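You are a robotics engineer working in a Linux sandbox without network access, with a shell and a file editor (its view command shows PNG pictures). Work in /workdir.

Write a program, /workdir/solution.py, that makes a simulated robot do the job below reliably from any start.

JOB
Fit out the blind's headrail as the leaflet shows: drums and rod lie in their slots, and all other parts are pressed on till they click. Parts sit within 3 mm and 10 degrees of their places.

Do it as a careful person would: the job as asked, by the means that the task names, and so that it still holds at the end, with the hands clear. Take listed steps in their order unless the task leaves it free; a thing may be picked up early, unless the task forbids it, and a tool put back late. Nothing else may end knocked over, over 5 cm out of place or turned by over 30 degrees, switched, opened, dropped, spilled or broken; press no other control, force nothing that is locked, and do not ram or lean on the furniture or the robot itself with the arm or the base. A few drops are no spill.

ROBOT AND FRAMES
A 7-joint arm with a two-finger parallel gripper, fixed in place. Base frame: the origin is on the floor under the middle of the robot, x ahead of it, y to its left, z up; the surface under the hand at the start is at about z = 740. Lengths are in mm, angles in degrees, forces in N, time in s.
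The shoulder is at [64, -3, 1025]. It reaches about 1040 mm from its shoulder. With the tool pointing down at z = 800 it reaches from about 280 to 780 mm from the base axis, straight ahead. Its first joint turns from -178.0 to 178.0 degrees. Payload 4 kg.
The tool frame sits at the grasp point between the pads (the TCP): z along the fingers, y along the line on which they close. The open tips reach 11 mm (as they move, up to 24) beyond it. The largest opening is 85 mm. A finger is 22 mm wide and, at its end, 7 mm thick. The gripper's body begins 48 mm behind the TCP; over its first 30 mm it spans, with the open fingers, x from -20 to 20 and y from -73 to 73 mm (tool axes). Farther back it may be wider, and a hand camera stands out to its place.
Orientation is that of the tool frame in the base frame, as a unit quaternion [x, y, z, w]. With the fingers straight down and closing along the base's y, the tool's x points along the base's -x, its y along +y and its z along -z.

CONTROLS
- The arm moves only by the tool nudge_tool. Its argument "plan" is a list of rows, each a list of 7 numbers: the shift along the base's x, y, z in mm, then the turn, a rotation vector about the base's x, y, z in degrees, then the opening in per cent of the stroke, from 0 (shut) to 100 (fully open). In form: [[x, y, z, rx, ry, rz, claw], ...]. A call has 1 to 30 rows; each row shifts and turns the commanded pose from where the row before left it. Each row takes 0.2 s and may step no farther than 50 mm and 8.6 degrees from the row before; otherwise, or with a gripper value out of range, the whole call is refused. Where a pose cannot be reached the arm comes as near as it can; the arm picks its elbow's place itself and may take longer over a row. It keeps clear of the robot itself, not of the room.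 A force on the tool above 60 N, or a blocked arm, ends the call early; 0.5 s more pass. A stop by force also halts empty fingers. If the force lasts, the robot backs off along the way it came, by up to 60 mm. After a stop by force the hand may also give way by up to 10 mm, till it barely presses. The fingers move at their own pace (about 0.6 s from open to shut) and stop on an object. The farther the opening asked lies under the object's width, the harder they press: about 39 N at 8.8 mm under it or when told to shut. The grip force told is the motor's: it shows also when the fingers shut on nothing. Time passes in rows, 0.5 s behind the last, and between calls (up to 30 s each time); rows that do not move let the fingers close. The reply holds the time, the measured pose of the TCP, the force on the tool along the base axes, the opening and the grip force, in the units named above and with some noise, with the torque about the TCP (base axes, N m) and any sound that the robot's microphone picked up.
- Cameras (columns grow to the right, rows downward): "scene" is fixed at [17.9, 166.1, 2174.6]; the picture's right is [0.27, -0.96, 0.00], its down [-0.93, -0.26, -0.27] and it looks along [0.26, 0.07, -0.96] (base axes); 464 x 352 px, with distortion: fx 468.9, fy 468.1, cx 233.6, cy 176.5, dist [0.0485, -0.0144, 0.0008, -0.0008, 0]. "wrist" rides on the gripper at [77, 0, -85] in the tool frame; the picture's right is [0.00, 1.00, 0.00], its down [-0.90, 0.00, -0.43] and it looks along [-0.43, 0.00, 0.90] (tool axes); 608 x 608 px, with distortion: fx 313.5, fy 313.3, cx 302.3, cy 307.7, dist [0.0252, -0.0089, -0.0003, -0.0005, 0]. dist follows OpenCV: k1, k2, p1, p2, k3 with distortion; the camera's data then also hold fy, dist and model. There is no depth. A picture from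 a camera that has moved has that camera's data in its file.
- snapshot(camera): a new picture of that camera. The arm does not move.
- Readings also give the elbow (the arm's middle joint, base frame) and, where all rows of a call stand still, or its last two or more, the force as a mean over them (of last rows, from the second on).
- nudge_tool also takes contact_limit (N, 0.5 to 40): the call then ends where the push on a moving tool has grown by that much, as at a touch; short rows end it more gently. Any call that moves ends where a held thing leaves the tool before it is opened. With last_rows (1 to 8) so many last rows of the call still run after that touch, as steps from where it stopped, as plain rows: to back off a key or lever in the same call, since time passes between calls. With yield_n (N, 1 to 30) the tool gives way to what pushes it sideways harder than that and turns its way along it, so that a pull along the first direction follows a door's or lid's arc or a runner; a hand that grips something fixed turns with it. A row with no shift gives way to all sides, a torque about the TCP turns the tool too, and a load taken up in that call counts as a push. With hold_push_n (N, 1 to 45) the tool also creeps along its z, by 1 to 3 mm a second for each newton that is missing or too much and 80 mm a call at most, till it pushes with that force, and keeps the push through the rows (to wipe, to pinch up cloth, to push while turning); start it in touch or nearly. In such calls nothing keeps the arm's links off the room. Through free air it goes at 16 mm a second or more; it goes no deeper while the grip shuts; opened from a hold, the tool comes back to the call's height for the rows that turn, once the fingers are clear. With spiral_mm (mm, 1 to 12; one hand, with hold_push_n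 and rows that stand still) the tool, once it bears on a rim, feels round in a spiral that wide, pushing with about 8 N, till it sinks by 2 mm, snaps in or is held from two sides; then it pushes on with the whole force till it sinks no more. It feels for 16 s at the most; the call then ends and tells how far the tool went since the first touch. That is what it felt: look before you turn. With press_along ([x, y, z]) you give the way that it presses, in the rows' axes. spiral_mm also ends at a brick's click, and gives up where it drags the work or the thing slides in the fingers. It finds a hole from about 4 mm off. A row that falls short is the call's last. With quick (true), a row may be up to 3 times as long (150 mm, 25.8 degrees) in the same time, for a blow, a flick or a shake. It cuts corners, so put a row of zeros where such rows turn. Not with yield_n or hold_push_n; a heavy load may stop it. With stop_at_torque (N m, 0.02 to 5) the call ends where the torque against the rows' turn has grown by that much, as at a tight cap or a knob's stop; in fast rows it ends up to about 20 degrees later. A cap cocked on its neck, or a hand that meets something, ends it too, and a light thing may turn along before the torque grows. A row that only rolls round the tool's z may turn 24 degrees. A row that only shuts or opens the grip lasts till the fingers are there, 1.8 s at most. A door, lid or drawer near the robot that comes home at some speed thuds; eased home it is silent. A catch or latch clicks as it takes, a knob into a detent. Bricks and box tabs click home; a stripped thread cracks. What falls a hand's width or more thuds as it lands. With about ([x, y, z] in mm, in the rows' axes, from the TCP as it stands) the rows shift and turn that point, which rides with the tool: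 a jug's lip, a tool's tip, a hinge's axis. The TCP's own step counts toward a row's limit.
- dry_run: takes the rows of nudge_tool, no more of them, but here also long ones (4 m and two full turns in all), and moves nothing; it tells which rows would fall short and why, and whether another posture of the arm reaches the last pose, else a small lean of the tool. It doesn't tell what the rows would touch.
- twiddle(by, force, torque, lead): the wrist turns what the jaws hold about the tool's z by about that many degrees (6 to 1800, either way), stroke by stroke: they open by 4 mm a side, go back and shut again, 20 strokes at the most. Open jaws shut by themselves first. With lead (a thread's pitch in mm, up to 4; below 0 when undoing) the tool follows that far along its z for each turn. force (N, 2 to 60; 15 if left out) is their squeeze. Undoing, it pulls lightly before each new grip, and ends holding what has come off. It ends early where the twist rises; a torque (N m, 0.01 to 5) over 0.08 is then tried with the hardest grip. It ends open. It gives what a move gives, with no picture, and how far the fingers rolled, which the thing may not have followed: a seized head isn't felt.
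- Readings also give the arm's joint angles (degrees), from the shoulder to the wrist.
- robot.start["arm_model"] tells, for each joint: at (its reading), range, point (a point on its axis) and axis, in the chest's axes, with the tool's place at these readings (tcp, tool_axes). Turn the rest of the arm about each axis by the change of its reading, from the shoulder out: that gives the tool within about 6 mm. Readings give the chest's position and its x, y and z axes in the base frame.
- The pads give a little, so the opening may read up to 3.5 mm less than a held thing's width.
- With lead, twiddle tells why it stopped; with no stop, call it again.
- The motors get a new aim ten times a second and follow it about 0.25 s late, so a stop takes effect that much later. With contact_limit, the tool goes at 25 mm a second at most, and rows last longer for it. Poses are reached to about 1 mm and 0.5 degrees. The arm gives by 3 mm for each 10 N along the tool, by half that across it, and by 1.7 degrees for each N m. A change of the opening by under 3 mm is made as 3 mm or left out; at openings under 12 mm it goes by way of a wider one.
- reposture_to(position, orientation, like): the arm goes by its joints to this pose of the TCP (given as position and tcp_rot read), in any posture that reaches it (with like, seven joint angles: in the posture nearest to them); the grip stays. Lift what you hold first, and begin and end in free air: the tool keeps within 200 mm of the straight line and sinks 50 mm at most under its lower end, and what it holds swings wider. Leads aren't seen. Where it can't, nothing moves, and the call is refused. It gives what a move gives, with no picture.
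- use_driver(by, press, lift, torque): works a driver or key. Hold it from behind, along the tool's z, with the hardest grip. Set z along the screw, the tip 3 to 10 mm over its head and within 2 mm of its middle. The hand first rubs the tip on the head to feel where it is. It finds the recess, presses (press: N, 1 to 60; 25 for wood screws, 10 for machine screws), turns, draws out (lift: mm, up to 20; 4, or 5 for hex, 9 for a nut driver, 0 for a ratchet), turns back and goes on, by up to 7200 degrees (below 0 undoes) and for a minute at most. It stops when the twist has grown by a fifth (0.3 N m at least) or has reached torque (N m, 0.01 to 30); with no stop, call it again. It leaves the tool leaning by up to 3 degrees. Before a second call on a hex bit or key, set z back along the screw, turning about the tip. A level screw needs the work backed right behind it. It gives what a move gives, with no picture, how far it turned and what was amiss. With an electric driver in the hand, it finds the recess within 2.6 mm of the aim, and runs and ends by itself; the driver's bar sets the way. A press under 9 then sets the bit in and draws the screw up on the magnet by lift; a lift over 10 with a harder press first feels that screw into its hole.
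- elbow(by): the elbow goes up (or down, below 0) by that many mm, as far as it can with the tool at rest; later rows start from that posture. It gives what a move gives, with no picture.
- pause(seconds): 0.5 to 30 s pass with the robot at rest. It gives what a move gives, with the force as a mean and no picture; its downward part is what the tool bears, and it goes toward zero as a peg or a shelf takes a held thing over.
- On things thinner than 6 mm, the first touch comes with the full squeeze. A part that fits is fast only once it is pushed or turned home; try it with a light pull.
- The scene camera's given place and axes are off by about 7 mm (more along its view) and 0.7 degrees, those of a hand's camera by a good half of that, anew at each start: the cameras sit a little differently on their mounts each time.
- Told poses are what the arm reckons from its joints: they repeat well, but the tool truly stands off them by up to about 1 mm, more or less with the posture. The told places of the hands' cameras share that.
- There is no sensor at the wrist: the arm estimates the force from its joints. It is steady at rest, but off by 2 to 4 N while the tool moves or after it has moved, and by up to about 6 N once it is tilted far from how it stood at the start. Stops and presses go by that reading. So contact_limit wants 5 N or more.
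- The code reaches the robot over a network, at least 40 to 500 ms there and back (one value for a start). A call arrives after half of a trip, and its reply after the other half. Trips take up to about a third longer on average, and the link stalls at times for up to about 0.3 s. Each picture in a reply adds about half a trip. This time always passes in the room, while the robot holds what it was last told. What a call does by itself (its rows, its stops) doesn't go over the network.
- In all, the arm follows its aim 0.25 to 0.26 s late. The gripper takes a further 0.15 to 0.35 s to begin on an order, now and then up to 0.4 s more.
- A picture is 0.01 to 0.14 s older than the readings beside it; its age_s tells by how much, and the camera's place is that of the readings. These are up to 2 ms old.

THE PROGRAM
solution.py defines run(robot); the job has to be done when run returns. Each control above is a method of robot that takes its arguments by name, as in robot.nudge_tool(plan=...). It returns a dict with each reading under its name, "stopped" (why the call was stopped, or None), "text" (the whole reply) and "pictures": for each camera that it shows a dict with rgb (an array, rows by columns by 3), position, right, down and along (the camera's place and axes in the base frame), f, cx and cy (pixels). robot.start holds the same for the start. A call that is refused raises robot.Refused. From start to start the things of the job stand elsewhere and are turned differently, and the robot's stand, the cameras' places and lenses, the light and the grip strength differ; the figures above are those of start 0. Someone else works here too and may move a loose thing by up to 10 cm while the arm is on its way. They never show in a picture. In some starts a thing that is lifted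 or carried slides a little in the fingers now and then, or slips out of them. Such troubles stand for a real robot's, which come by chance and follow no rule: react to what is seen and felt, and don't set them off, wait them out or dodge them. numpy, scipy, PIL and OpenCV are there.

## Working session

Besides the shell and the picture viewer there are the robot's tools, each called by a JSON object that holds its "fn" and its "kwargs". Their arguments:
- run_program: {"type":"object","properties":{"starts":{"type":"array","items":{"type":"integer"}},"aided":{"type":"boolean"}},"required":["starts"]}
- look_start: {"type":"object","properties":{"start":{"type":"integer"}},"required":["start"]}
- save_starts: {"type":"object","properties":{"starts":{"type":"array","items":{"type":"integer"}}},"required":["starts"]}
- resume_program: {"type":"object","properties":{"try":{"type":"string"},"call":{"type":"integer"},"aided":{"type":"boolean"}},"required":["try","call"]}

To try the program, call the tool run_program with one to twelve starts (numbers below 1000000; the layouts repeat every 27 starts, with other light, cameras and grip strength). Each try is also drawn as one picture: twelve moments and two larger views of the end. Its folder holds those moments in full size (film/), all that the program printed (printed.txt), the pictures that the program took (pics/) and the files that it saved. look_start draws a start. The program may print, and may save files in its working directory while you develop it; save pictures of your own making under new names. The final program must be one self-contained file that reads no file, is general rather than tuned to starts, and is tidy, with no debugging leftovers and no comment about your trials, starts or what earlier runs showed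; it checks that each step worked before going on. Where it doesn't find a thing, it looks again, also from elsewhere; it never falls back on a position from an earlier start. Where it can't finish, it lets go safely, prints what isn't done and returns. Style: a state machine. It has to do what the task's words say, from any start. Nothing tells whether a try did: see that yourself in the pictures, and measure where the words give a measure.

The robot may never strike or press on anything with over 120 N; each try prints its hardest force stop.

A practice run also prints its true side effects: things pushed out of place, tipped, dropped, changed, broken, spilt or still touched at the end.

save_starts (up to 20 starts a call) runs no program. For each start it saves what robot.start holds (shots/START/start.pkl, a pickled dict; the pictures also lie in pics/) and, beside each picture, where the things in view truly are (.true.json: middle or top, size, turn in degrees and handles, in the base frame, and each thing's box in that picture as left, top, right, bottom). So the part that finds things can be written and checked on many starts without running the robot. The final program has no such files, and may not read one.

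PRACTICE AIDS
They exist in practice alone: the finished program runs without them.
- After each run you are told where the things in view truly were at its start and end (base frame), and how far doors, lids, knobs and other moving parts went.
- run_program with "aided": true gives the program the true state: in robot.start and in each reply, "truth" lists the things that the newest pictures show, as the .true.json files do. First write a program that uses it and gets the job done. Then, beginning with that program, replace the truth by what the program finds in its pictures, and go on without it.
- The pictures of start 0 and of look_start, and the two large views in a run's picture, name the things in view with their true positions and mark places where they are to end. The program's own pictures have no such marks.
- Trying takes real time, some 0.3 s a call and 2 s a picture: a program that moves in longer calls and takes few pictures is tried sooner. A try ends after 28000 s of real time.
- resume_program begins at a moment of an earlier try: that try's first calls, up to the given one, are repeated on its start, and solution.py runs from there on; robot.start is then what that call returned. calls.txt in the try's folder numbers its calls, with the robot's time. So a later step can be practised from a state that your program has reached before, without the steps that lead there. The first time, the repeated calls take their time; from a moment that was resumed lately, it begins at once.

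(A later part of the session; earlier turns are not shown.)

```bash
cd /workdir; cat src/30_scene.py src/40_parts.py
```

```text
# ------------------------------------------------------------------- finding the fixed things

def paleness(view):
    """The picture's blue, in which white stands out from wood; NaN on the gripper."""
    return np.where(view.cover(view.hand), np.nan, view.logarithm[..., 2]).astype(np.float32)


def search_bar(images, centre, cell, length, core, flank):
    """The likeliest level bar round a centre, and its score. The images are pairs of a view and
    values that are greater by 1 on the bar than beside it. Core and flank count cells across it."""
    half = 280
    axis = np.arange(-half, half) * cell
    points = (grid(axis, axis, [0]) + centre).reshape(2 * half, 2 * half, 3)
    maps = [np.where(view.frames(points), read(image, view.project(points)), np.nan).astype(np.float32)
            for view, image in images]
    best = 0, None
    for angle in np.arange(0, 180, 0.4 * cell):
        warp = cv2.getRotationMatrix2D((half, half), angle, 1)
        contrast = np.zeros(points.shape[:2], np.float32)
        for image in maps:
            image = cv2.warpAffine(image, warp, image.shape, borderValue=np.nan)
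            inside, outside = (sum(np.roll(image, k, 0) for k in rows) / len(rows) for rows in (core, (-1, 1)))
            ridge = inside - np.maximum(np.roll(outside, flank, 0), np.roll(outside, -flank, 0))
            contrast = np.fmax(contrast, np.minimum(ridge, 1))
        cells = length // cell
        score = 1.6 * cv2.blur(contrast, (cells, 1)) - 0.6 * cv2.blur(contrast, (cells + 40, 1))
        row, column = np.unravel_index(score.argmax(), score.shape)
        if score[row, column] > best[0]:
            back = cv2.invertAffineTransform(warp)
            y, x = (back @ [column, row, 1] - half) * cell
            best = score[row, column], frame(centre + [x, y, 0], Z, np.array([back[1, 0], back[0, 0], 0]))
    return best


def search_rail(views):
    """The likeliest pose of the rail, with its front to the robot, or None."""
    score, bar = search_bar([(view, paleness(view) / 0.6) for view in views], Z * (TABLE + 35),
                            4, 2 * RAIL_END, (-4, -2, 0, 2, 4), 14)
    if score < 0.5:
        return None
    return raised(bar, -35) @ turn(Z * 180 * (bar[:3, 3] @ bar[:3, 1] < 0))


def search_leaflet(views, guess, across, along, angle, step):
    """The likeliest pose of the leaflet's pale board within these bounds of a guess."""
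    foot, top = LEAFLET.pieces[0][1, :2]
    up, width = unit(top - foot), foot[0]
    rim = [(X * x, -up) for x in span(15 - width, width - 15, 25)]
    rim += [(X * x + top - foot, up) for x in span(15 - width, width - 15, 50)]
    rim += [(X * side * width + up * h, X * side) for side in (-1, 1) for h in span(15, 285, 25)]
    points, outward = map(np.array, zip(*rim))
    images = [paleness(view) for view in views]
    places = grid(span(-across, across, step), span(-along, along, step), [0]) @ guess[:3, :3].T
    poses, scores = [guess @ turn(Z * yaw) for yaw in span(-angle, angle, 0.3 * step)], []
    for pose in poses:
        contrast = np.zeros((len(places), len(points)), np.float32)
        inner, outer = (apply(pose, points + side * outward) + places[:, None] for side in (-step, step))
        for view, image in zip(views, images):
            rise = read(image, view.project(inner)) - read(image, view.project(outer))
            rise = np.where(view.frames(inner) & view.frames(outer), np.nan_to_num(rise), 0)
            contrast += np.clip(rise / 0.5, -0.5, 1)
        scores.append(np.minimum(contrast, 1.5).mean(1))
    yaw, place = np.unravel_index(np.argmax(scores), np.shape(scores))
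    return shift(places[place]) @ poses[yaw]


def pad_edges(view):
    return Edges(view, Shape(pad_pieces(view.opening)), view.tool, behind_hand=False)


def locate_pads(views):
    """Shift the hand camera to where the pads appear as they do in these views."""
    shifts = grid(*[span(-18, 18, 1.4)] * 3)
    score = sum(pad_edges(view).sharpness(view.tool, -shifts @ view.tool[:3, :3].T) for view in views)
    views[0].mount.pose = shift(shifts[score.argmax()]) @ views[0].mount.pose


def calibrate(views, rail, others=(), reaches=(5, 3, 2, 1.5, 1.5)):
    """Fit the hand camera's mount and the rail to the rail's and the pads' edges in some views,
    each of which may be a little off by itself. Returns the rail's pose and its edges' support."""
    mount, count = views[0].mount, len(views)
    spread = np.r_[[10] * 3, [0.7] * 3, 50, 50, 0.5, 0.05, 0.05, 10, [0.3] * 3 * count]
    strayed = np.zeros(len(spread))
    for reach in reaches:
        strayed[:6] = difference(np.eye(4), inv(mount.told) @ mount.pose)
        strayed[8] = rail[2, 3] - TABLE
        strayed[9:11] = np.degrees([rail[2, 1], -rail[2, 0]])
        blocks = []
        for number, view in enumerate(views):
            for edges, pose in ((Edges(view, RAIL, rail, others), rail), (pad_edges(view), view.tool)):
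                if len(edges):
                    world, slope, offsets, weights = edges.equations(pose, reach)
                    rows = np.zeros((len(world), len(spread)))
                    rows[:, :6] = -jacobian(world, slope, view.pose)
                    if pose is rail:
                        rows[:, 6:12] = jacobian(world, slope, rail)
                        rows[:, 12 + 3 * number:15 + 3 * number] = slope
                    blocks.append((rows, offsets, weights * (0.3 if pose is rail else 1 / count)))
        step = robust_step(*map(np.concatenate, zip(*blocks)), reach, strayed, spread)
        mount.pose = mount.pose @ twist(step[:6])
        rail = rail @ twist(step[6:12])
    return rail, np.concatenate([Edges(view, RAIL, rail, others).support(rail) for view in views])


# --------------------------------------------------------------------------- finding the parts

@dataclass(eq=False)
class Kind:
    """A kind of part."""
    name: str
    shape: Shape
    colour: tuple               # some tints, see likeness()
    seats: list                 # where its origin belongs, in the rail's frame
    reversible: bool = True     # it may be turned by half a turn about its z
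    pressed: bool = True        # it clicks home
    leeway: float = 96          # a greater turn in the fingers could not be told by sight
    least_edges: float = 0.45   # the share of its edges that shows in the fingers in any light

    @property
    def symmetries(self):
        return [np.eye(4), turn(Z * 180)][:1 + self.reversible]

    def weight_centre(self):
        volumes = [ConvexHull(piece.reshape(-1, 3)).volume for piece in self.shape.pieces]
        return np.average([piece.mean((0, 1)) for piece in self.shape.pieces], 0, volumes)

    def ups(self):
        """Its own axes that point up when it rests on a level top."""
        hull, ups = ConvexHull(self.shape.corners), []
        for plane in hull.equations:
            if all(angle_between(-plane[:3], up) > 2 for up in ups):
                foot = hull.points[hull.points @ plane[:3] + plane[3] > -0.01]
                flat = self.resting(-plane[:3])
                outline = cv2.convexHull(apply(flat, foot)[:, :2].astype(np.float32))
                if cv2.pointPolygonTest(outline, apply(flat, self.weight_centre)[:2], True) > 1.2:
                    ups.append(-plane[:3])
        return ups

    def distinct_ups(self):
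        return [up for k, up in enumerate(self.ups) if not self.reversible
                or all(angle_between(up * [-1, -1, 1], other) > 2 for other in self.ups[:k])]

    def resting(self, up):
        """Its pose with this axis up, its middle over the origin and its underside at z = 0."""
        pose = inv(frame(np.zeros(3), up, X if abs(up[0]) < 0.9 else Z))
        middle = apply(pose, self.shape.centre)
        return shift(-middle[:2], -apply(pose, self.shape.corners)[:, 2].min()) @ pose


GREY = ((-.33, -.25, .28, .34, -.023, .045, .033, -.038, .029),
        (-.55, -.23, .26, .34, -.038, .046, .043, -.036, .030))
RED = ((-.30, .60, .10, .34, -.090, .111, .103, .038, .080),)
YELLOW = ((.07, -.12, -.11, .35, -.030, .029, .058, -.026, .048),)
BLUE = ((-.46, -.52, .67, .46, -.026, .109, -.009, -.065, .046),)
GREEN = ((-.10, -.63, -.10, .35, .015, .080, .080, .034, .040),)
ORANGE = ((-.32, .21, -.68, .47, -.094, .037, .228, -.102, .153),)
WOOD = ((-.47, .00, .01, .31, -.026, .034, .064, -.042, .040),
        (-.02, -.02, .04, .16, -.031, .032, .042, -.039, .033))
FIXTURES = ((.28, -.21, .20, .27, -.018, .033, .040, -.031, .032),
            (.00, -.05, -.06, .34, -.035, .035, .042, -.046, .052))
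COLOURS = [RED, BLUE, GREEN, ORANGE, YELLOW, GREY]

CRADLE = Kind('drum cradle', cradle_shape(), GREY, [(x, 0, RAIL_FLOOR) for x in DRUM_SEATS])
GEAR = Kind('tilt gear', gear_shape(), GREY, [(GEAR_SEAT, 0, RAIL_FLOOR)], reversible=False)
LOCK = Kind('cord lock', lock_shape(), RED, [(LOCK_SEAT, 0, RAIL_FLOOR)])
DRUM = Kind('ladder drum', drum_shape(), YELLOW, [(x, 0, RAIL_FLOOR + 8.2) for x in DRUM_SEATS],
            pressed=False, leeway=20, least_edges=0.28)
ROD = Kind('tilt rod', Shape([box(-217, 217, -2.95, 2.95, 0, 5.9)], 3), GREY, [(-12.5, 0, RAIL_FLOOR + 18.5)],
           pressed=False, leeway=24)
CLIP = Kind('drum clip', clip_shape(), BLUE, [(x, 0, RAIL_FLOOR + 17.3) for x in DRUM_SEATS])
BRACE = Kind('end brace', brace_shape(), GREEN, [(x, 0, RAIL_FLOOR) for x in BRACE_SEATS])
HOOK = Kind('valance hook', hook_shape(), ORANGE, [(x, -26.8, RAIL_TOP - 18) for x in HOOK_SEATS],
            reversible=False)
ORDER = [CRADLE, GEAR, LOCK, DRUM, ROD, CLIP, BRACE, HOOK]
SMALL = [kind for kind in ORDER if kind is not ROD]

ON_TABLE = (5, 5, 0.05, 0.01, 0.01, 15)     # how freely a part may be shifted and turned in a fit
AS_GRIPPED = (1, 0.3, 0.4, 0.3, 0.4, 0.3)
SLID = (3, 0.3, 3, 0.3, 6, 0.3)


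@dataclass
class Match:
    """How well a picture bears out a part: a merit to compare, and two shares of at most 1."""
    merit: float
    edges: float
    colour: float
    shading: float = 0.0

    @property
    def good(self):
        return self.edges > 0.45 and self.colour > 0.15


@dataclass(eq=False)
class Part:
    kind: Kind
    pose: np.ndarray
    match: Match = None
    clarity: float = 0.0        # 1 if it was seen in full from 200 mm
    examined: bool = False      # all ways that it could lie were compared from near by
    rough: bool = False         # its pose is good enough to take it, but not to fit it
    seat: tuple = None          # the seat that it was put in

    @property
    def body(self):
        return self.kind.shape, self.pose

    @property
    def middle(self):
        return apply(self.pose, self.kind.shape.centre)

    @property
    def up(self):
        return self.pose[2, :3]


def likeness(image, tints):
    """The log likelihood of each pixel under the best of some tints. A pixel holds log brightness,
    red over green and blue over green, relative to the table; a tint is the mean of these and the
    lower triangle of their spread."""
    values = []
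    for tint in tints:
        spread = np.zeros((3, 3))
        spread[np.tril_indices(3)] = tint[3:]
        whiten = np.c_[inv(spread), -inv(spread) @ tint[:3]]
        distance = cv2.transform(cv2.transform(image, whiten) ** 2, np.ones((1, 3)))
        values.append(-4.5 * np.log1p(distance / 6) - np.float32(np.log(spread.diagonal()).sum()))
    return np.max(values, axis=0)


def disc(size):
    return cv2.getStructuringElement(cv2.MORPH_ELLIPSE, (2 * int(size / 2) + 1,) * 2)


class Evidence:
    """What a view tells of parts. Its odds run from -1 to 1 for each colour and pixel."""

    def __init__(self, view, wood, hidden, fixtures):
        self.view, self.hidden = view, hidden
        mix = np.array([[1 / 3] * 3, [1, -1, 0], [0, -1, 1]])
        image = cv2.transform(view.logarithm, np.c_[mix, -mix @ wood])
        ground = likeness(image, WOOD) + 1
        ground = np.where(fixtures, np.maximum(ground, likeness(image, FIXTURES)), ground)
        odds = [likeness(image, colour) - ground for colour in COLOURS]
        rival = np.maximum(np.max(odds, axis=0) - 2, 0)
        self.odds = {colour: np.clip((own - rival) / 2, -1, 1) * ~hidden for colour, own in zip(COLOURS, odds)}

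    def scale(self, point):
        """Pixels per mm at a point."""
        return self.view.focal[0] / max(self.view.local(point)[2], 20)

    def clarity(self, part):
        """How near and how fully the view would show a part: 1 for all of it from 200 mm."""
        view = self.view
        points = apply(part.pose, part.kind.shape.surface[0][::20])
        column, row = view.project(points[view.frames(points)]).round().astype(int).T
        share = (~self.hidden[row, column]).sum() / len(points)
        return share ** 2 * 200 / norm(part.middle - view.eye)

    def blobs(self, colour, explained):
        """The middles of the patches in a colour that nothing explains and that could be parts."""
        mask = ((self.odds[colour] > 0.2) & ~explained).astype(np.uint8)
        mask = cv2.morphologyEx(cv2.morphologyEx(mask, cv2.MORPH_OPEN, np.ones((2, 2))), cv2.MORPH_CLOSE, disc(5))
        widest = 70 * self.view.focal[0] / max(self.view.eye[2] - TABLE - 30, 100)
        vast = cv2.boxFilter(mask.astype(np.float32), -1, (int(widest),) * 2) > 0.9
        mask[cv2.dilate(vast.astype(np.uint8), np.ones((int(1.15 * widest),) * 2)) > 0] = 0
        _, _, stats, middles = cv2.connectedComponentsWithStats(mask)
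        areas = [area / self.scale(self.view.at_height(middle, TABLE + 15)) ** 2
                 for area, middle in zip(stats[1:, cv2.CC_STAT_AREA], middles[1:])]
        return [middles[k + 1] for k in np.argsort(areas)[::-1] if areas[k] > 130]

    def stands_out(self, part, explained):
        """Whether a part's colour ends at its outline."""
        around = self.view.cover([part.body], 9) & ~self.view.cover([part.body], 4) & ~explained
        return (self.odds[part.kind.colour][around] > 0.2).sum() < 0.3 * around.sum()

    def guesses(self, kind, pixel, turns, height, odds):
        """The part in each of these orientations, slid to where its outline fits the colours and
        its edges fit the picture's best: pairs of a score and a pose, best first."""
        view, shape = self.view, kind.shape
        scale = self.scale(view.at_height(pixel, height + 12))
        zoom = min(1.0, 0.7 / scale)
        half = int(1.4 * shape.radius * scale * zoom) + 2
        warp = np.c_[np.eye(2), 2 * half / zoom - pixel + 0.5 / zoom - 0.5]
        size = (int(round((4 * half + 1) / zoom)),) * 2
        window = np.dstack([cv2.warpAffine(image, warp, size) for image in (odds, self.grain)])
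        window = cv2.resize(window, (4 * half + 1,) * 2, interpolation=cv2.INTER_AREA)
        window = cv2.GaussianBlur(window, (0, 0), 0.7)
        found = []
        for pose in turns:
            middle = apply(pose, shape.centre)
            spot = view.at_height(pixel, height + middle[2])
            pose = shift(spot - middle) @ pose
            outline = np.zeros((2 * half + 1,) * 2, np.float32)
            for piece in shape.pieces:
                corners = (view.project(apply(pose, piece.reshape(-1, 3))) - pixel) * zoom + half
                cv2.fillConvexPoly(outline, cv2.convexHull((corners * 8).round().astype(np.int32)), 1, shift=3)
            stencil = outline[..., None] * np.float32([0.25 / (scale * zoom) ** 2, 0, 0, 0])
            _, pixels, normals, length = Edges(view, shape, pose, behind_hand=False).place(pose)
            column, row = np.clip(((pixels - pixel) * zoom + half).round().astype(int), 0, 2 * half).T
            across = np.c_[np.zeros(len(row)), np.ones(len(row)), normals ** 2 @ [1, -1], 2 * normals.prod(1)]
            np.add.at(stencil, (row, column), across * (length * shape.step / scale)[:, None])
            _, score, _, place = cv2.minMaxLoc(cv2.matchTemplate(window, stencil, cv2.TM_CCORR))
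            moved = view.at_height(pixel + np.subtract(place, half) / zoom, spot[2])
            found.append((score, shift(moved - spot) @ pose))
        return sorted(found, key=lambda guess: -guess[0])

    def grain(self):
        """How much the picture speaks for an edge, and for its direction at the doubled angle."""
        dx, dy = (cv2.Sobel(self.view.tone, cv2.CV_32F, *order, scale=1 / 8) for order in ((1, 0), (0, 1)))
        energy = (dx * dx + dy * dy).sum(2) + 0.02 ** 2
        return np.dstack([0.4 * (1 - 0.02 ** 2 / energy) - 0.2, (dx * dx - dy * dy).sum(2) / energy,
                          2 * (dx * dy).sum(2) / energy]).astype(np.float32)

    def judge(self, part, odds, others):
        """How well a part's edges, colour and shading match the picture."""
        view, (shape, pose) = self.view, part.body
        edges = Edges(view, shape, pose, others)
        points, normals = apply(pose, shape.surface[0]), shape.surface[1] @ pose[:3, :3].T
        facing = (unit(view.eye - points) * normals).sum(1)
        seen = facing > 0.05
        seen[seen] = view.shows(points[seen], [part.body, *others, *view.hand])
        if seen.sum() < 20 or not len(edges):
            return Match(0, 0, 0)
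        pixels = view.project(points[seen])[None]
        area = facing[seen] * shape.step ** 2
        colour = read(odds, pixels)[0] @ area
        length = edges.place(pose)[3] * shape.step / self.scale(part.middle)
        support = edges.support(pose)
        ways, light = shape.daylight
        sky = np.maximum(ways @ pose[2, :3], 0) @ light[:, seen]
        tone, weight = read(view.tone, pixels)[0].mean(1), np.sqrt(area)
        model = np.c_[np.ones(len(sky)), sky / 10, normals[seen, :2]] * weight[:, None]
        gains = np.linalg.solve(model.T @ model + np.diag([0, 1e-3, 0.05, 0.05]) * area.sum(),
                                model.T @ (tone * weight))
        unexplained = ((tone * weight - model @ gains) ** 2).sum() / area.sum()
        shading = np.sign(gains[1]) * np.log((np.cov(tone, aweights=area, bias=True) + 1e-4) / (unexplained + 1e-4))
        merit = (support - 0.35) @ length + 0.25 * colour + 0.2 * area.sum() * shading
        return Match(merit, support @ length / length.sum(), colour / area.sum(), shading)

    def refine(self, part, others, spread=ON_TABLE, axes=None, odds=None):
        """The part fitted to the edges near where it is thought to be."""
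        reaches = np.maximum(np.array([3, 2, 1, 0]) * min(self.scale(part.middle), 2.5), 1.5)
        part = Part(part.kind, fit([self.view], *part.body, spread, axes, others, reaches)[0])
        part.match = self.judge(part, self.odds[part.kind.colour] if odds is None else odds, others)
        return part

    def fitness(self, part, slides):
        """For each of many shifts of a part: how well its edges and its colour fit the picture."""
        view, (shape, pose) = self.view, part.body
        edges = Edges(view, shape, pose)
        points, normals = apply(pose, shape.surface[0][::6]), shape.surface[1][::6] @ pose[:3, :3].T
        facing = (unit(view.eye - points) * normals).sum(1)
        seen = facing > 0.1
        seen[seen] = view.shows(points[seen], [part.body])
        if not len(edges) or not seen.any():
            return np.full(len(slides), -np.inf)
        world, _, across, length = edges.place(pose)
        weights = np.c_[np.ones(len(world)), across ** 2 @ [1, -1], 2 * across.prod(1)] * length[:, None]
        grain = (read(self.grain, view.project(world + slides[:, None])) * weights).sum((1, 2))
        colour = read(self.odds[part.kind.colour], view.project(points[seen] + slides[:, None])) @ facing[seen]
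        return grain / self.scale(part.middle) + 0.6 * shape.step * colour

    def held_part(self, part, others):
        """A part in the fingers, searched for how it may have slid and turned between the pads."""
        view, tool = self.view, self.view.tool
        slides = apply(turn(Y * -32), grid(span(-14, 14, 0.6), [0], span(-12, 20, 2.7))) @ tool[:3, :3].T
        pivot, guesses = tool @ shift(0, 0, tip_depth(view.opening) - 10), []
        angles = np.r_[-96:-24:6, -24:25:4, 30:97:6]
        for angle in angles[abs(angles) <= part.kind.leeway]:
            pose = pivot @ turn(Y * angle) @ inv(pivot) @ part.pose
            score = self.fitness(Part(part.kind, pose), slides)
            guesses += [(score[k] - 0.2 * abs(angle), shift(slides[k]) @ pose) for k in np.argsort(score)[-4:]]
        unmoved = self.refine(part, others, AS_GRIPPED, tool)
        poses = [unmoved.pose]
        for _, pose in sorted(guesses, key=lambda guess: -guess[0]):
            if len(poses) < 14 and all(norm(difference(pose, other)) > 4.5 for other in poses):
                poses.append(pose)
        size = (view.cover([unmoved.body]) & ~self.hidden).sum() + 1

        def score(seen):
            colour = self.odds[part.kind.colour][view.cover([seen.body])].sum() / size
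            change = difference(part.pose, seen.pose)
            surprise = 0 if seen is unmoved else 0.04 + 0.001 * norm(change[3:])
            return seen.match.edges + 0.6 * colour - surprise - 0.004 * norm(seen.middle - part.middle)

        return max([unmoved] + [self.refine(Part(part.kind, pose), others, SLID, tool) for pose in poses], key=score)

    def identify(self, kinds, pixel, others, explained):
        """Of some kinds of one colour, the part at rest on the table that explains a blob best."""
        odds, guesses = self.odds[kinds[0].colour], []
        odds = np.where(explained, np.minimum(odds, 0), odds)
        for kind in kinds:
            for up in kind.distinct_ups:
                circle = 180 if kind.reversible and abs(up[2]) > 0.99 else 360
                turns = [turn(Z * yaw) @ kind.resting(up) for yaw in np.arange(0, circle, 10)]
                kept = []
                for score, pose in self.guesses(kind, pixel, turns, TABLE, odds):
                    if len(kept) < circle / 90 and all(norm(difference(pose, k)[3:]) > 25 for k in kept):
                        kept.append(pose)
                        guesses.append((score, len(kept) == 1, Part(kind, pose)))
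        guesses.sort(key=lambda guess: -guess[0])
        parts = sorted((self.refine(part, others, odds=odds) for rank, (_, first, part) in enumerate(guesses)
                        if rank < 8 or first and rank < 24), key=lambda part: -part.match.merit)
        parts += [self.refine(Part(part.kind, turned(part.pose, Z * yaw, part.middle)), others, odds=odds)
                  for part in parts[:3] for yaw in (-5, 5)]
        return max(parts, key=lambda part: part.match.merit)
```

```bash
cd /workdir; cat src/45_heights.py src/47_world.py src/50_arm.py src/55_pilot.py
```

```text
# ----------------------------------------------------------------------------------- obstacles

class Heights:
    """A map of the height of the table and of the bodies on it, round a point."""

    def __init__(self, bodies, centre, size, cell, floor=TABLE):
        self.corner, self.cell = np.asarray(centre[:2]) - size / 2, cell
        self.top = np.full((int(size / cell) + 1,) * 2, floor, np.float32)
        self.grown = {}
        for shape, pose in bodies:
            if abs(apply(pose, shape.centre)[:2] - centre[:2]).max() < size / 2 + shape.radius:
                for piece, planes in zip(shape.pieces, shape.planes):
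                    self.add(apply(pose, piece.reshape(-1, 3)), planes @ inv(pose))

    def add(self, corners, planes):
        cells = (corners[:, :2] - self.corner) / self.cell
        low = np.clip(np.floor(cells.min(0)), 0, len(self.top)).astype(int)
        high = np.clip(np.ceil(cells.max(0)) + 1, 0, len(self.top)).astype(int)
        if (high > low).all():
            mask = np.zeros(high - low, np.uint8)
            outline = cv2.convexHull(((cells - low)[:, ::-1] * 8).round().astype(np.int32))
            cv2.fillConvexPoly(mask, outline, 1, shift=3)
            places = (np.argwhere(mask) + low) * self.cell + self.corner
            roofs = planes[planes[:, 2] > 0.3]
            height = (-(places @ roofs[:, :2].T + roofs[:, 3]) / roofs[:, 2]).min(1, initial=corners[:, 2].max())
            window = self.top[low[0]:high[0], low[1]:high[1]]
            window[mask > 0] = np.maximum(window[mask > 0], height)

    def at(self, values, points):
        cells = np.clip(((points[:, :2] - self.corner) / self.cell + 0.5).astype(int), 0, len(self.top) - 1)
        return values[cells[:, 0], cells[:, 1]]

    def gap(self, points, margin):
        """How far some points could sink before they come within a margin of something."""
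        if margin not in self.grown:
            self.grown[margin] = cv2.dilate(self.top, disc(2 * round(margin / self.cell)))
        return (points[:, 2] - self.at(self.grown[margin], points)).min()

    def elbow_room(self, points):
        """How far each point lies from the nearest thing that stands on the table."""
        bare = (self.top <= TABLE).astype(np.uint8)
        return self.at(cv2.distanceTransform(bare, cv2.DIST_L2, 5), points) * self.cell


class World:
    """What is known of the things on the table."""

    def __init__(self):
        self.rail = self.leaflet = self.wood = None
        self.parts = []             # without the one in the hand
        self.footings = []          # places where parts were seen to lie on the table

    def bodies(self, without=None):
        return [(RAIL, self.rail), (RESTS, self.rail), (LEAFLET, self.leaflet)] + [
            part.body for part in self.parts if part is not without]

    def near(self, point, without=None):
        """The bodies that could hide something at a point."""
        return [(shape, pose) for shape, pose in self.bodies(without)
                if norm(apply(pose, shape.centre) - point) < shape.radius + 90]

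    def heights(self, centre, size, cell, without=None, floor=TABLE):
        """Until the leaflet is found, it could stand anywhere."""
        if self.leaflet is None:
            return Heights([], centre, size, cell, TABLE + LEAFLET.corners[:, 2].max())
        return Heights(self.bodies(without) + [(LEAFLET_SPACE, self.leaflet)], centre, size, cell, floor)

    def loose(self, kind):
        return [part for part in self.parts if part.kind is kind and part.seat is None]

    def open_seats(self, kinds=ORDER):
        filled = {(part.kind, part.seat) for part in self.parts}
        return [(kind, seat) for kind in kinds for seat in kind.seats if (kind, seat) not in filled]

    def ground(self):
        """Places that are surely on the table, as they lie well between things that stood on it."""
        holders = apply(self.rail, grid((-RAIL_END, RAIL_END), (-65, 130), [0]))
        sides = ConvexHull(np.vstack([holders, *self.footings])[:, :2]).equations
        spots = apply(self.rail, grid(span(-500, 500, 15), span(-300, 300, 15), [0]))
        return spots[(spots[:, :2] @ sides[:, :2].T + sides[:, 2]).max(1) < -20]

    def learn_wood(self, views):
        spots = apply(self.rail, grid(span(-400, 400, 20), span(-160, 140, 20), [0]))
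        self.wood = np.median(np.vstack([
            read(view.logarithm, view.project(spots)[None])[0][view.shows(spots, self.bodies() + view.hand)]
            for view in views]), axis=0)

    def evidence(self, view, held=()):
        return Evidence(view, self.wood, view.cover([*view.hand, *held], 3),
                        view.cover(self.bodies()[:2], 2))

    def observe(self, view, held=()):
        """Bring the loose parts up to date with a view. Held is a list with the body in the hand."""
        evidence = self.evidence(view, held)
        wanted = [kind for kind in SMALL if len(self.open_seats([kind])) > sum(shape is kind.shape for shape, _ in held)]
        self.parts = [part for part in self.parts if part.seat or part.kind in (*wanted, ROD)]
        for part in [part for kind in wanted for part in self.loose(kind)]:
            self.review(evidence, part)
        explained = view.cover(self.bodies()[2:], 3)
        for colour in COLOURS:
            kinds, tried = [kind for kind in wanted if kind.colour is colour], []
            while kinds and (pixels := [pixel for pixel in evidence.blobs(colour, explained) if
                                        self.within_range(view, pixel) and all(norm(pixel - p) > 6 for p in tried)]):
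                tried.append(pixels[0])
                spot = view.at_height(pixels[0], TABLE + 15)
                part = evidence.identify(kinds, pixels[0], self.near(spot), explained)
                part.clarity = evidence.clarity(part)
                part.examined = part.match.good and part.clarity > 0.75
                if self.credible(part) and evidence.stands_out(part, explained):
                    self.parts.append(part)
                    self.footings += [part.middle] * bool(part.match.edges > 0.6)
                    explained |= view.cover([part.body], 3)

    def within_range(self, view, pixel):
        """Whether a pixel shows the table, and from near enough."""
        spot = view.at_height(pixel, TABLE + 15)
        x, y, _ = apply(inv(self.rail), spot)
        return abs(x) < 660 and y > -245 and norm(spot - view.eye) < 520 and view.frames(spot, 20)

    def credible(self, part):
        """Whether a part is there. Over the fixtures, whose shadows are grey, more proof is needed."""
        points = apply(inv(self.rail) @ part.pose, part.kind.shape.surface[0][::10])
        clashes = (RAIL.contains(points) | RESTS.contains(points)).mean() > 0.03
        if clashes and (part.kind.colour is GREY or part.match.colour < 0.5):
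            return False
        return part.clarity > 0.15 and part.match.edges > 0.3 and part.match.colour > 0.15

    def review(self, evidence, part):
        """Keep a part where a view bears it out, else forget it so that it is found anew."""
        clarity = evidence.clarity(part)
        if clarity > max(0.35, 0.5 * part.clarity):
            seen = evidence.refine(part, self.near(part.middle, part))
            if seen.match.good:
                if clarity > 0.8 * part.clarity or norm(seen.middle - part.middle) > 4:
                    part.pose, part.match, part.clarity = seen.pose, seen.match, clarity
            elif clarity > 0.9 * part.clarity or seen.match.colour < 0:
                self.parts.remove(part)

    def steel(self, view):
        """About 1 on steel, however it shines, and 0 on wood and on the things that are known."""
        blue = ((view.logarithm - self.wood) @ [-1, 0, 1] / 0.35).astype(np.float32)
        return np.clip(blue, -0.3, 1.2) * ~view.cover([(RAIL, self.rail), *self.bodies()[2:], *view.hand], 3)

    def locate_rod(self, views):
        """Find the rod anew by its top face. The first view has to show it. Its height is that at
        which the other views show it, and at which each of its halves rests on something."""
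        self.parts = [part for part in self.parts if part.kind is not ROD]
        images = [(view, self.steel(view)) for view in views]
        score, bar = search_bar(images[:1], apply(self.rail, [0, 60, 22]), 2, 434, (0,), 5)
        if score < 0.3:
            return None
        things = self.heights(bar[:3, 3], 800, 2)

        def steel(poses, line):
            points = np.array([apply(pose, line) for pose in poses])
            return sum(read(image, view.project(points)).mean(1) for view, image in images)

        def gaps(pose):
            return np.array([things.gap(apply(pose, grid(side * span(0, 217, 4), [0], [-6])), 4) for side in (-1, 1)])

        ends = views[0].project(apply(bar, [-217 * X, 217 * X]))
        left, right = ([views[0].at_height(end, TABLE + h) for h in span(6, 66, 2)] for end in ends)
        poses = [frame((a + b) / 2, np.cross(b - a, bar[:3, 1]), b - a) for a in left for b in right]
        inner, outer = (grid(span(-200, 200, 10), across, [0]) for across in ((-2, 0, 2), (-6, -5, 5, 6)))
        bar = poses[np.argmax(steel(poses, inner) - steel(poses, outer) - [0.03 * norm(gaps(pose), 1) for pose in poses])]
        poses, tips = [bar @ shift(x, 0, 0) for x in span(-60, 60, 0.5)], grid([-1, 1], [0], [0])
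        inner, outer = (np.vstack([tips * (217 + side * x) for x in span(1, 15, 1)]) for side in (-1, 1))
        bar = poses[np.argmax(steel(poses, inner) - steel(poses, outer))]
        for _ in range(4 if abs(gaps(bar)).max() < 7 else 0):
            left, right = gaps(bar)
            bar = raised(bar, -(left + right) / 2) @ turn(Y * np.degrees((right - left) / 350))
        bar = bar @ shift(0, 0, -6)
        pose, support = fit(views, ROD.shape, bar, (2, 3, 0.02, 0.01, 0.01, 1), bar, self.bodies(), (3, 2, 2, 1.5))
        self.parts.append(Part(ROD, pose, Match(0, support.mean(), score)))
        return self.parts[-1]

# ----------------------------------------------------------------------------------------- arm

class Kinematics:
    """The arm's joints and the tool's pose, from the model that the robot tells."""

    def __init__(self, start):
        model = start['arm_model']
        chest = np.eye(4)
        chest[:3] = np.c_[np.transpose(start['chest axes']), start['chest position']]
        self.zero, self.limits = np.array(model['at']), np.array(model['range'])
        self.limits[0] = -135, 100      # the robot's body stands behind the arm, to its left
        self.points = apply(chest, model['point'])
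        self.axes = unit(model['axis']) @ chest[:3, :3].T
        axes = np.array(model['tool_axes'])
        self.tool = chest @ frame(model['tcp'], axes[2], axes[0])
        self.shoulder = self.points[1]
        self.wrist = apply(inv(self.tool), self.points[5])

    def forward(self, joints):
        """The tool's pose, and the place and axis of each joint."""
        rotation, offset, points, axes = np.eye(3), np.zeros(3), [], []
        for axis, point, angle in zip(self.axes, self.points, np.radians(joints - self.zero)):
            points.append(rotation @ point + offset)
            axes.append(rotation @ axis)
            rotation = rotation @ cv2.Rodrigues(axis * angle)[0]
            offset = points[-1] - rotation @ point
        pose = np.eye(4)
        pose[:3] = np.c_[rotation, offset]
        return pose @ self.tool, np.array(points), np.array(axes)

    def solve(self, goal, joints):
        """The joints near these that reach a pose with the upper arm's roll kept, or None."""
        joints, free = np.array(joints, float), [0, 1, 3, 4, 5, 6]
        for _ in range(30):
            pose, points, axes = self.forward(joints)
            error = np.r_[(goal - pose)[:3, 3] / 300,
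                          cv2.Rodrigues(goal[:3, :3] @ pose[:3, :3].T)[0].ravel()]
            if norm(error) < 1e-3:
                return (joints + 180) % 360 - 180
            rates = np.c_[np.cross(axes, pose[:3, 3] - points) / 300, axes][free].T
            step = rates.T @ np.linalg.solve(rates @ rates.T + 1e-3 * np.eye(6), error)
            joints[free] += np.degrees(step * min(1, 0.8 / abs(step).max()))
        return None

    def strain(self, joints):
        """How awkward a posture is: near a limit, stretched out, or with a straight wrist."""
        if joints is None:
            return np.inf
        room = np.minimum(joints - self.limits[:, 0], self.limits[:, 1] - joints)
        if room.min() < 4 or joints[3] < 12:
            return np.inf
        return (np.maximum(20 - room, 0).sum() + max(35 - joints[3], 0)
                + max(20 - abs(joints[5]), 0) + 0.2 * abs(joints[2])) / 20

    def within_reach(self, goal):
        wrist = apply(goal, self.wrist) - self.shoulder
        return norm(wrist) < 730 and norm(wrist[:2]) > 230

    def follow(self, joints, path):
        """The postures along a path of poses, and the greatest strain on it."""
        postures, strain = [], self.strain(joints)
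        for pose in path:
            joints, before = self.solve(pose, joints), joints
            strain = max(strain, self.strain(joints))
            if strain == np.inf or abs(joints - before).max() > 50:
                return postures, np.inf
            postures.append(joints)
        return postures, strain

    def posture(self, goal, then=()):
        """The easiest joints for a pose from which the arm can go on along a path, and their strain."""
        best = None, np.inf
        if all(self.within_reach(pose) for pose in (goal, *then)):
            wrist = apply(goal, self.wrist) - self.points[0]
            heading = np.degrees(np.arctan2(wrist[1], wrist[0])) * self.axes[0, 2]
            for roll in (0, 25, -25, 50, -50):
                joints = self.solve(goal, [heading, 35, roll, 85, 0, 60, 0])
                if joints is None:
                    continue
                flipped = (joints * [1, 1, 1, 1, 1, -1, 1] + [0, 0, 0, 0, 180, 0, 180] + 180) % 360 - 180
                for joints in (joints, self.solve(goal, flipped)):
                    if self.strain(joints) < best[1]:
                        best = min(best, (joints, self.follow(joints, then)[1]), key=lambda option: option[1])
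                if best[1] < 0.3 + 0.01 * abs(roll):
                    break
        return best


def straight_paths(start, end):
    """Poses along the straight line between two, turning the short way round and the long way."""
    line = [pose[:3, 1] * [1, 1, 0] for pose in (start, end)]
    short = np.degrees(np.arctan2(np.cross(*line)[2], np.dot(*line)))
    for yaw in (short, short - 360 * np.sign(short)):
        way = difference(start, moved(end, np.r_[0, 0, 0, -yaw * Z]))
        count = int(max(norm(way[:3]) / 60, (abs(yaw) + norm(way[3:])) / 15)) + 1
        yield [moved(moved(start, share * way), np.r_[0, 0, 0, share * yaw * Z])
               for share in np.arange(1, count + 1) / count]


class Arm:
    """The robot's controls, and what its last reply told."""

    STROKE = 85.2

    def __init__(self, robot):
        self.robot, self.kinematics = robot, Kinematics(robot.start)
        self.claw, self.clicks = 100.0, 0
        self.note(robot.start)
        self.aim = self.pose        # the commanded pose, from which the rows count
        self.mount = Mount(self.pose, robot.start['pictures']['wrist'])

    def note(self, reply):
        self.pose = shift(reply['position'])
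        self.pose[:3, :3] = Rotation.from_quat(reply['tcp_rot']).as_matrix()
        self.joints, self.opening = np.array(reply['joint angles']), reply['opening']
        self.force = np.array(reply.get('mean force', reply['force']))
        self.stopped = reply['stopped']
        self.clicks += sum(reply['text'].count(word) for word in ('snap', 'click'))

    def run(self, steps, **options):
        """Run rows of shifts and turns. Tells whether they ran to their end."""
        for first in range(0, len(steps), 30):
            rows = [[float(value) for value in (*step, self.claw)] for step in steps[first:first + 30]]
            self.note(self.robot.nudge_tool(plan=rows, **options))
            for step in steps[first:first + 30]:
                self.aim = moved(self.aim, np.asarray(step, float))
            if self.stopped:
                self.aim = self.pose
                return False
        return True

    def move(self, *path, pace=30, rest=0, **options):
        """Go straight from pose to pose, by at most pace mm a row. The commanded pose creeps away
        from the sum of the rows, the more the longer they are, so the readings correct it."""
        steps = []
        for start, goal in zip((self.aim, *path), path):
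            way = difference(start, goal)
            count = int(max(norm(way[:3]) / pace, norm(way[3:]) / 6)) + 1
            steps += [way / count] * count
        finished = self.run(steps + [np.zeros(6)] * rest, **options)
        trust = min(0.3 + norm(np.sum(np.abs(steps), 0) * [1, 1, 0.2, 5, 5, 5]) / 200, 1)
        self.aim = moved(self.aim, trust * difference(self.aim, self.pose))
        return finished

    def step(self, height, **options):
        """Go straight up, or down."""
        return self.move(raised(self.aim, height), **options)

    def align(self, goal):
        """Go straight over a pose, at the present height."""
        return self.move(raised(goal, self.aim[2, 3] - goal[2, 3]), rest=1)

    def set_fingers(self, opening):
        """Bring the fingers to an opening, or a little more. At 0 they shut on what is there."""
        self.claw = min(100 * opening / self.STROKE, 100)
        self.run([np.zeros(6)] * 2)
        if self.opening < min(opening, self.STROKE) - 1.5:
            self.claw = min(self.claw + 100 * 3.2 / self.STROKE, 100)
            self.run([np.zeros(6)] * 2)

    def swing(self, joints, goal=None, halvings=3):
        """Go to a posture by the joints, in two halves if the whole way is refused. Tells whether
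        the arm got there."""
        goal = self.kinematics.forward(joints)[0] if goal is None else goal
        try:
            self.note(self.robot.reposture_to(
                position=goal[:3, 3].tolist(), like=joints.tolist(),
                orientation=Rotation.from_matrix(goal[:3, :3]).as_quat().tolist()))
        except self.robot.Refused:
            return (halvings > 0 and self.swing((self.joints + joints) / 2, None, halvings - 1)
                    and self.swing(joints, goal, halvings - 1))
        arrived = norm(difference(self.pose, goal)) < 6
        self.aim = goal if arrived and not self.stopped else self.pose
        return arrived

    def look(self):
        """A new view from the hand. Its camera also tells the tool's pose more finely."""
        view = View(self.robot.snapshot(camera='wrist')['pictures']['wrist'], self.mount, self.opening)
        self.pose = view.tool
        return view

class Pilot:
    """Takes the hand, and what it holds, through free air."""

    FLOOR = TABLE + 50          # a part that has been moved unseen could stand this high
    NOTHING = np.empty((0, 3))

    def __init__(self, arm, world):
        self.arm, self.world, self.kinematics = arm, world, arm.kinematics

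    def clear(self, heights, joints, load, pose=None):
        """Whether the forearm, the hand and its load keep off everything in a posture."""
        tool, points, _ = self.kinematics.forward(joints)
        hand = np.vstack([*gripper_skin(round(self.arm.opening)), load])
        forearm = np.linspace(points[3], points[5], 8)[:, None] + grid(*[(-45, 0, 45)] * 2, [-55])
        return heights.gap(np.vstack([apply(tool if pose is None else pose, hand), *forearm]), 8) > 12

    def legs(self, heights, start, end, load):
        """The postures at which a clear way by the joints is cut into nearly straight legs."""
        path = np.linspace(start, end, int(abs(end - start).max() / 3) + 2)
        if not all(self.clear(heights, joints, load) for joints in path[1:]):
            return None
        places = np.array([self.kinematics.forward(joints)[0][:3, 3] for joints in path])
        stops, first = [], 0
        for last in range(2, len(path)):
            bow = places[first:last + 1] - np.linspace(places[first], places[last], last - first + 1)
            if norm(bow, axis=1).max() > 90 or bow[:, 2].min() < -25:
                first = last - 1
                stops.append(path[first])
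        return stops + [end]

    def route(self, heights, end, load):
        """The postures on a clear way, for which the shoulder draws the hand up if need be."""
        start, lift = self.arm.joints, np.array([0, -1, 0, 0, 0, 0.5, 0])
        if not self.clear(heights, end, load):
            return None
        for first, last in ((0, 0), (8, 0), (0, 8), (8, 8), (18, 18), (30, 30), (45, 45)):
            corners = [start] + [start + first * lift] * (first > 0) + [end + last * lift] * (last > 0) + [end]
            stops = []
            for a, b in zip(corners, corners[1:]):
                legs = self.legs(heights, a, b, load) if b[1] > self.kinematics.limits[1, 0] else None
                if legs is None:
                    break
                stops += legs
            else:
                return stops
        return None

    def direct(self, heights, goal, then, load):
        """A path straight to a pose, raised where it has to be, if the arm's posture allows it."""
        hand = np.vstack([*gripper_skin(round(self.arm.opening)), load])
        for path in straight_paths(self.arm.aim, goal):
            lifts = [0] + [max(24 - heights.gap(apply(pose, hand), 30), 0) for pose in path[:-1]] + [0]
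            lifts = np.max([lifts, lifts[1:] + [0], [0] + lifts[:-1]], axis=0)
            path = [raised(pose, lift) for pose, lift in zip([self.arm.aim, *path], lifts)] + [goal]
            postures, strain = self.kinematics.follow(self.arm.joints, [*path, *then])
            if strain < 1.6 and lifts.max() < 120 and all(
                    self.clear(heights, joints, load, pose) for joints, pose in zip(postures[1:], path[1:])):
                return path
        return None

    def travel(self, goal, then=(), load=NOTHING):
        """Go to a pose, in a posture that suits the path to follow. Tells whether the arm got there."""
        arm, heights = self.arm, self.world.heights(np.zeros(3), 2400, 4, floor=self.FLOOR)
        path = self.direct(heights, goal, then, load)
        if path and (not arm.move(*path) or norm(difference(arm.pose, goal)) < 6):
            return not arm.stopped
        joints, _ = self.kinematics.posture(goal, then)
        stops = self.route(heights, joints, load) if joints is not None else None
        return stops is not None and all(map(arm.swing, stops[:-1])) and arm.swing(joints, goal)

    def over(self, tool, load=NOTHING, clearance=24, floor=FLOOR):
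        """The pose straight above another in which the hand and its load are clear of everything."""
        points = apply(tool, np.vstack([*gripper_skin(round(self.arm.opening)), load]))
        gap = self.world.heights(tool[:3, 3], 800, 3, floor=floor).gap(points, 12)
        return raised(tool, max(clearance - gap, 0))

    def rise(self, load=NOTHING):
        """Go straight up into free air."""
        return self.arm.move(self.over(self.arm.aim, load), pace=12)

    def viewpoints(self, target, distance, turns=(0, 40, -40, 90, -90), leans=(0, 15, -15, 30, -30, 45)):
        """Tool poses from which the hand camera has a target clear of the fingers, easiest first."""
        outward = unit((target - self.kinematics.shoulder) * [1, 1, 0])
        eye = self.arm.mount.pose[:3, 3]
        for lean, yaw in sorted(itertools.product(leans, turns), key=lambda o: 15 * leans.index(o[0]) + 4 * turns.index(o[1])):
            pose = turn(np.cross(outward, Z) * lean) @ turn(Z * yaw) @ frame(np.zeros(3), -Z, outward)
            pose = shift(target - apply(pose, eye + distance * unit([-0.14, 0, 1]))) @ pose
            if self.kinematics.posture(pose)[1] < 1.5:
                yield pose

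    def look_at(self, target, distance, **ways):
        """A view of a target from about this far, or from farther where that is blocked."""
        for farther in (0, 60, 140):
            for pose in self.viewpoints(target, distance + farther, **ways):
                if self.travel(pose):
                    return self.arm.look()
        return None
```

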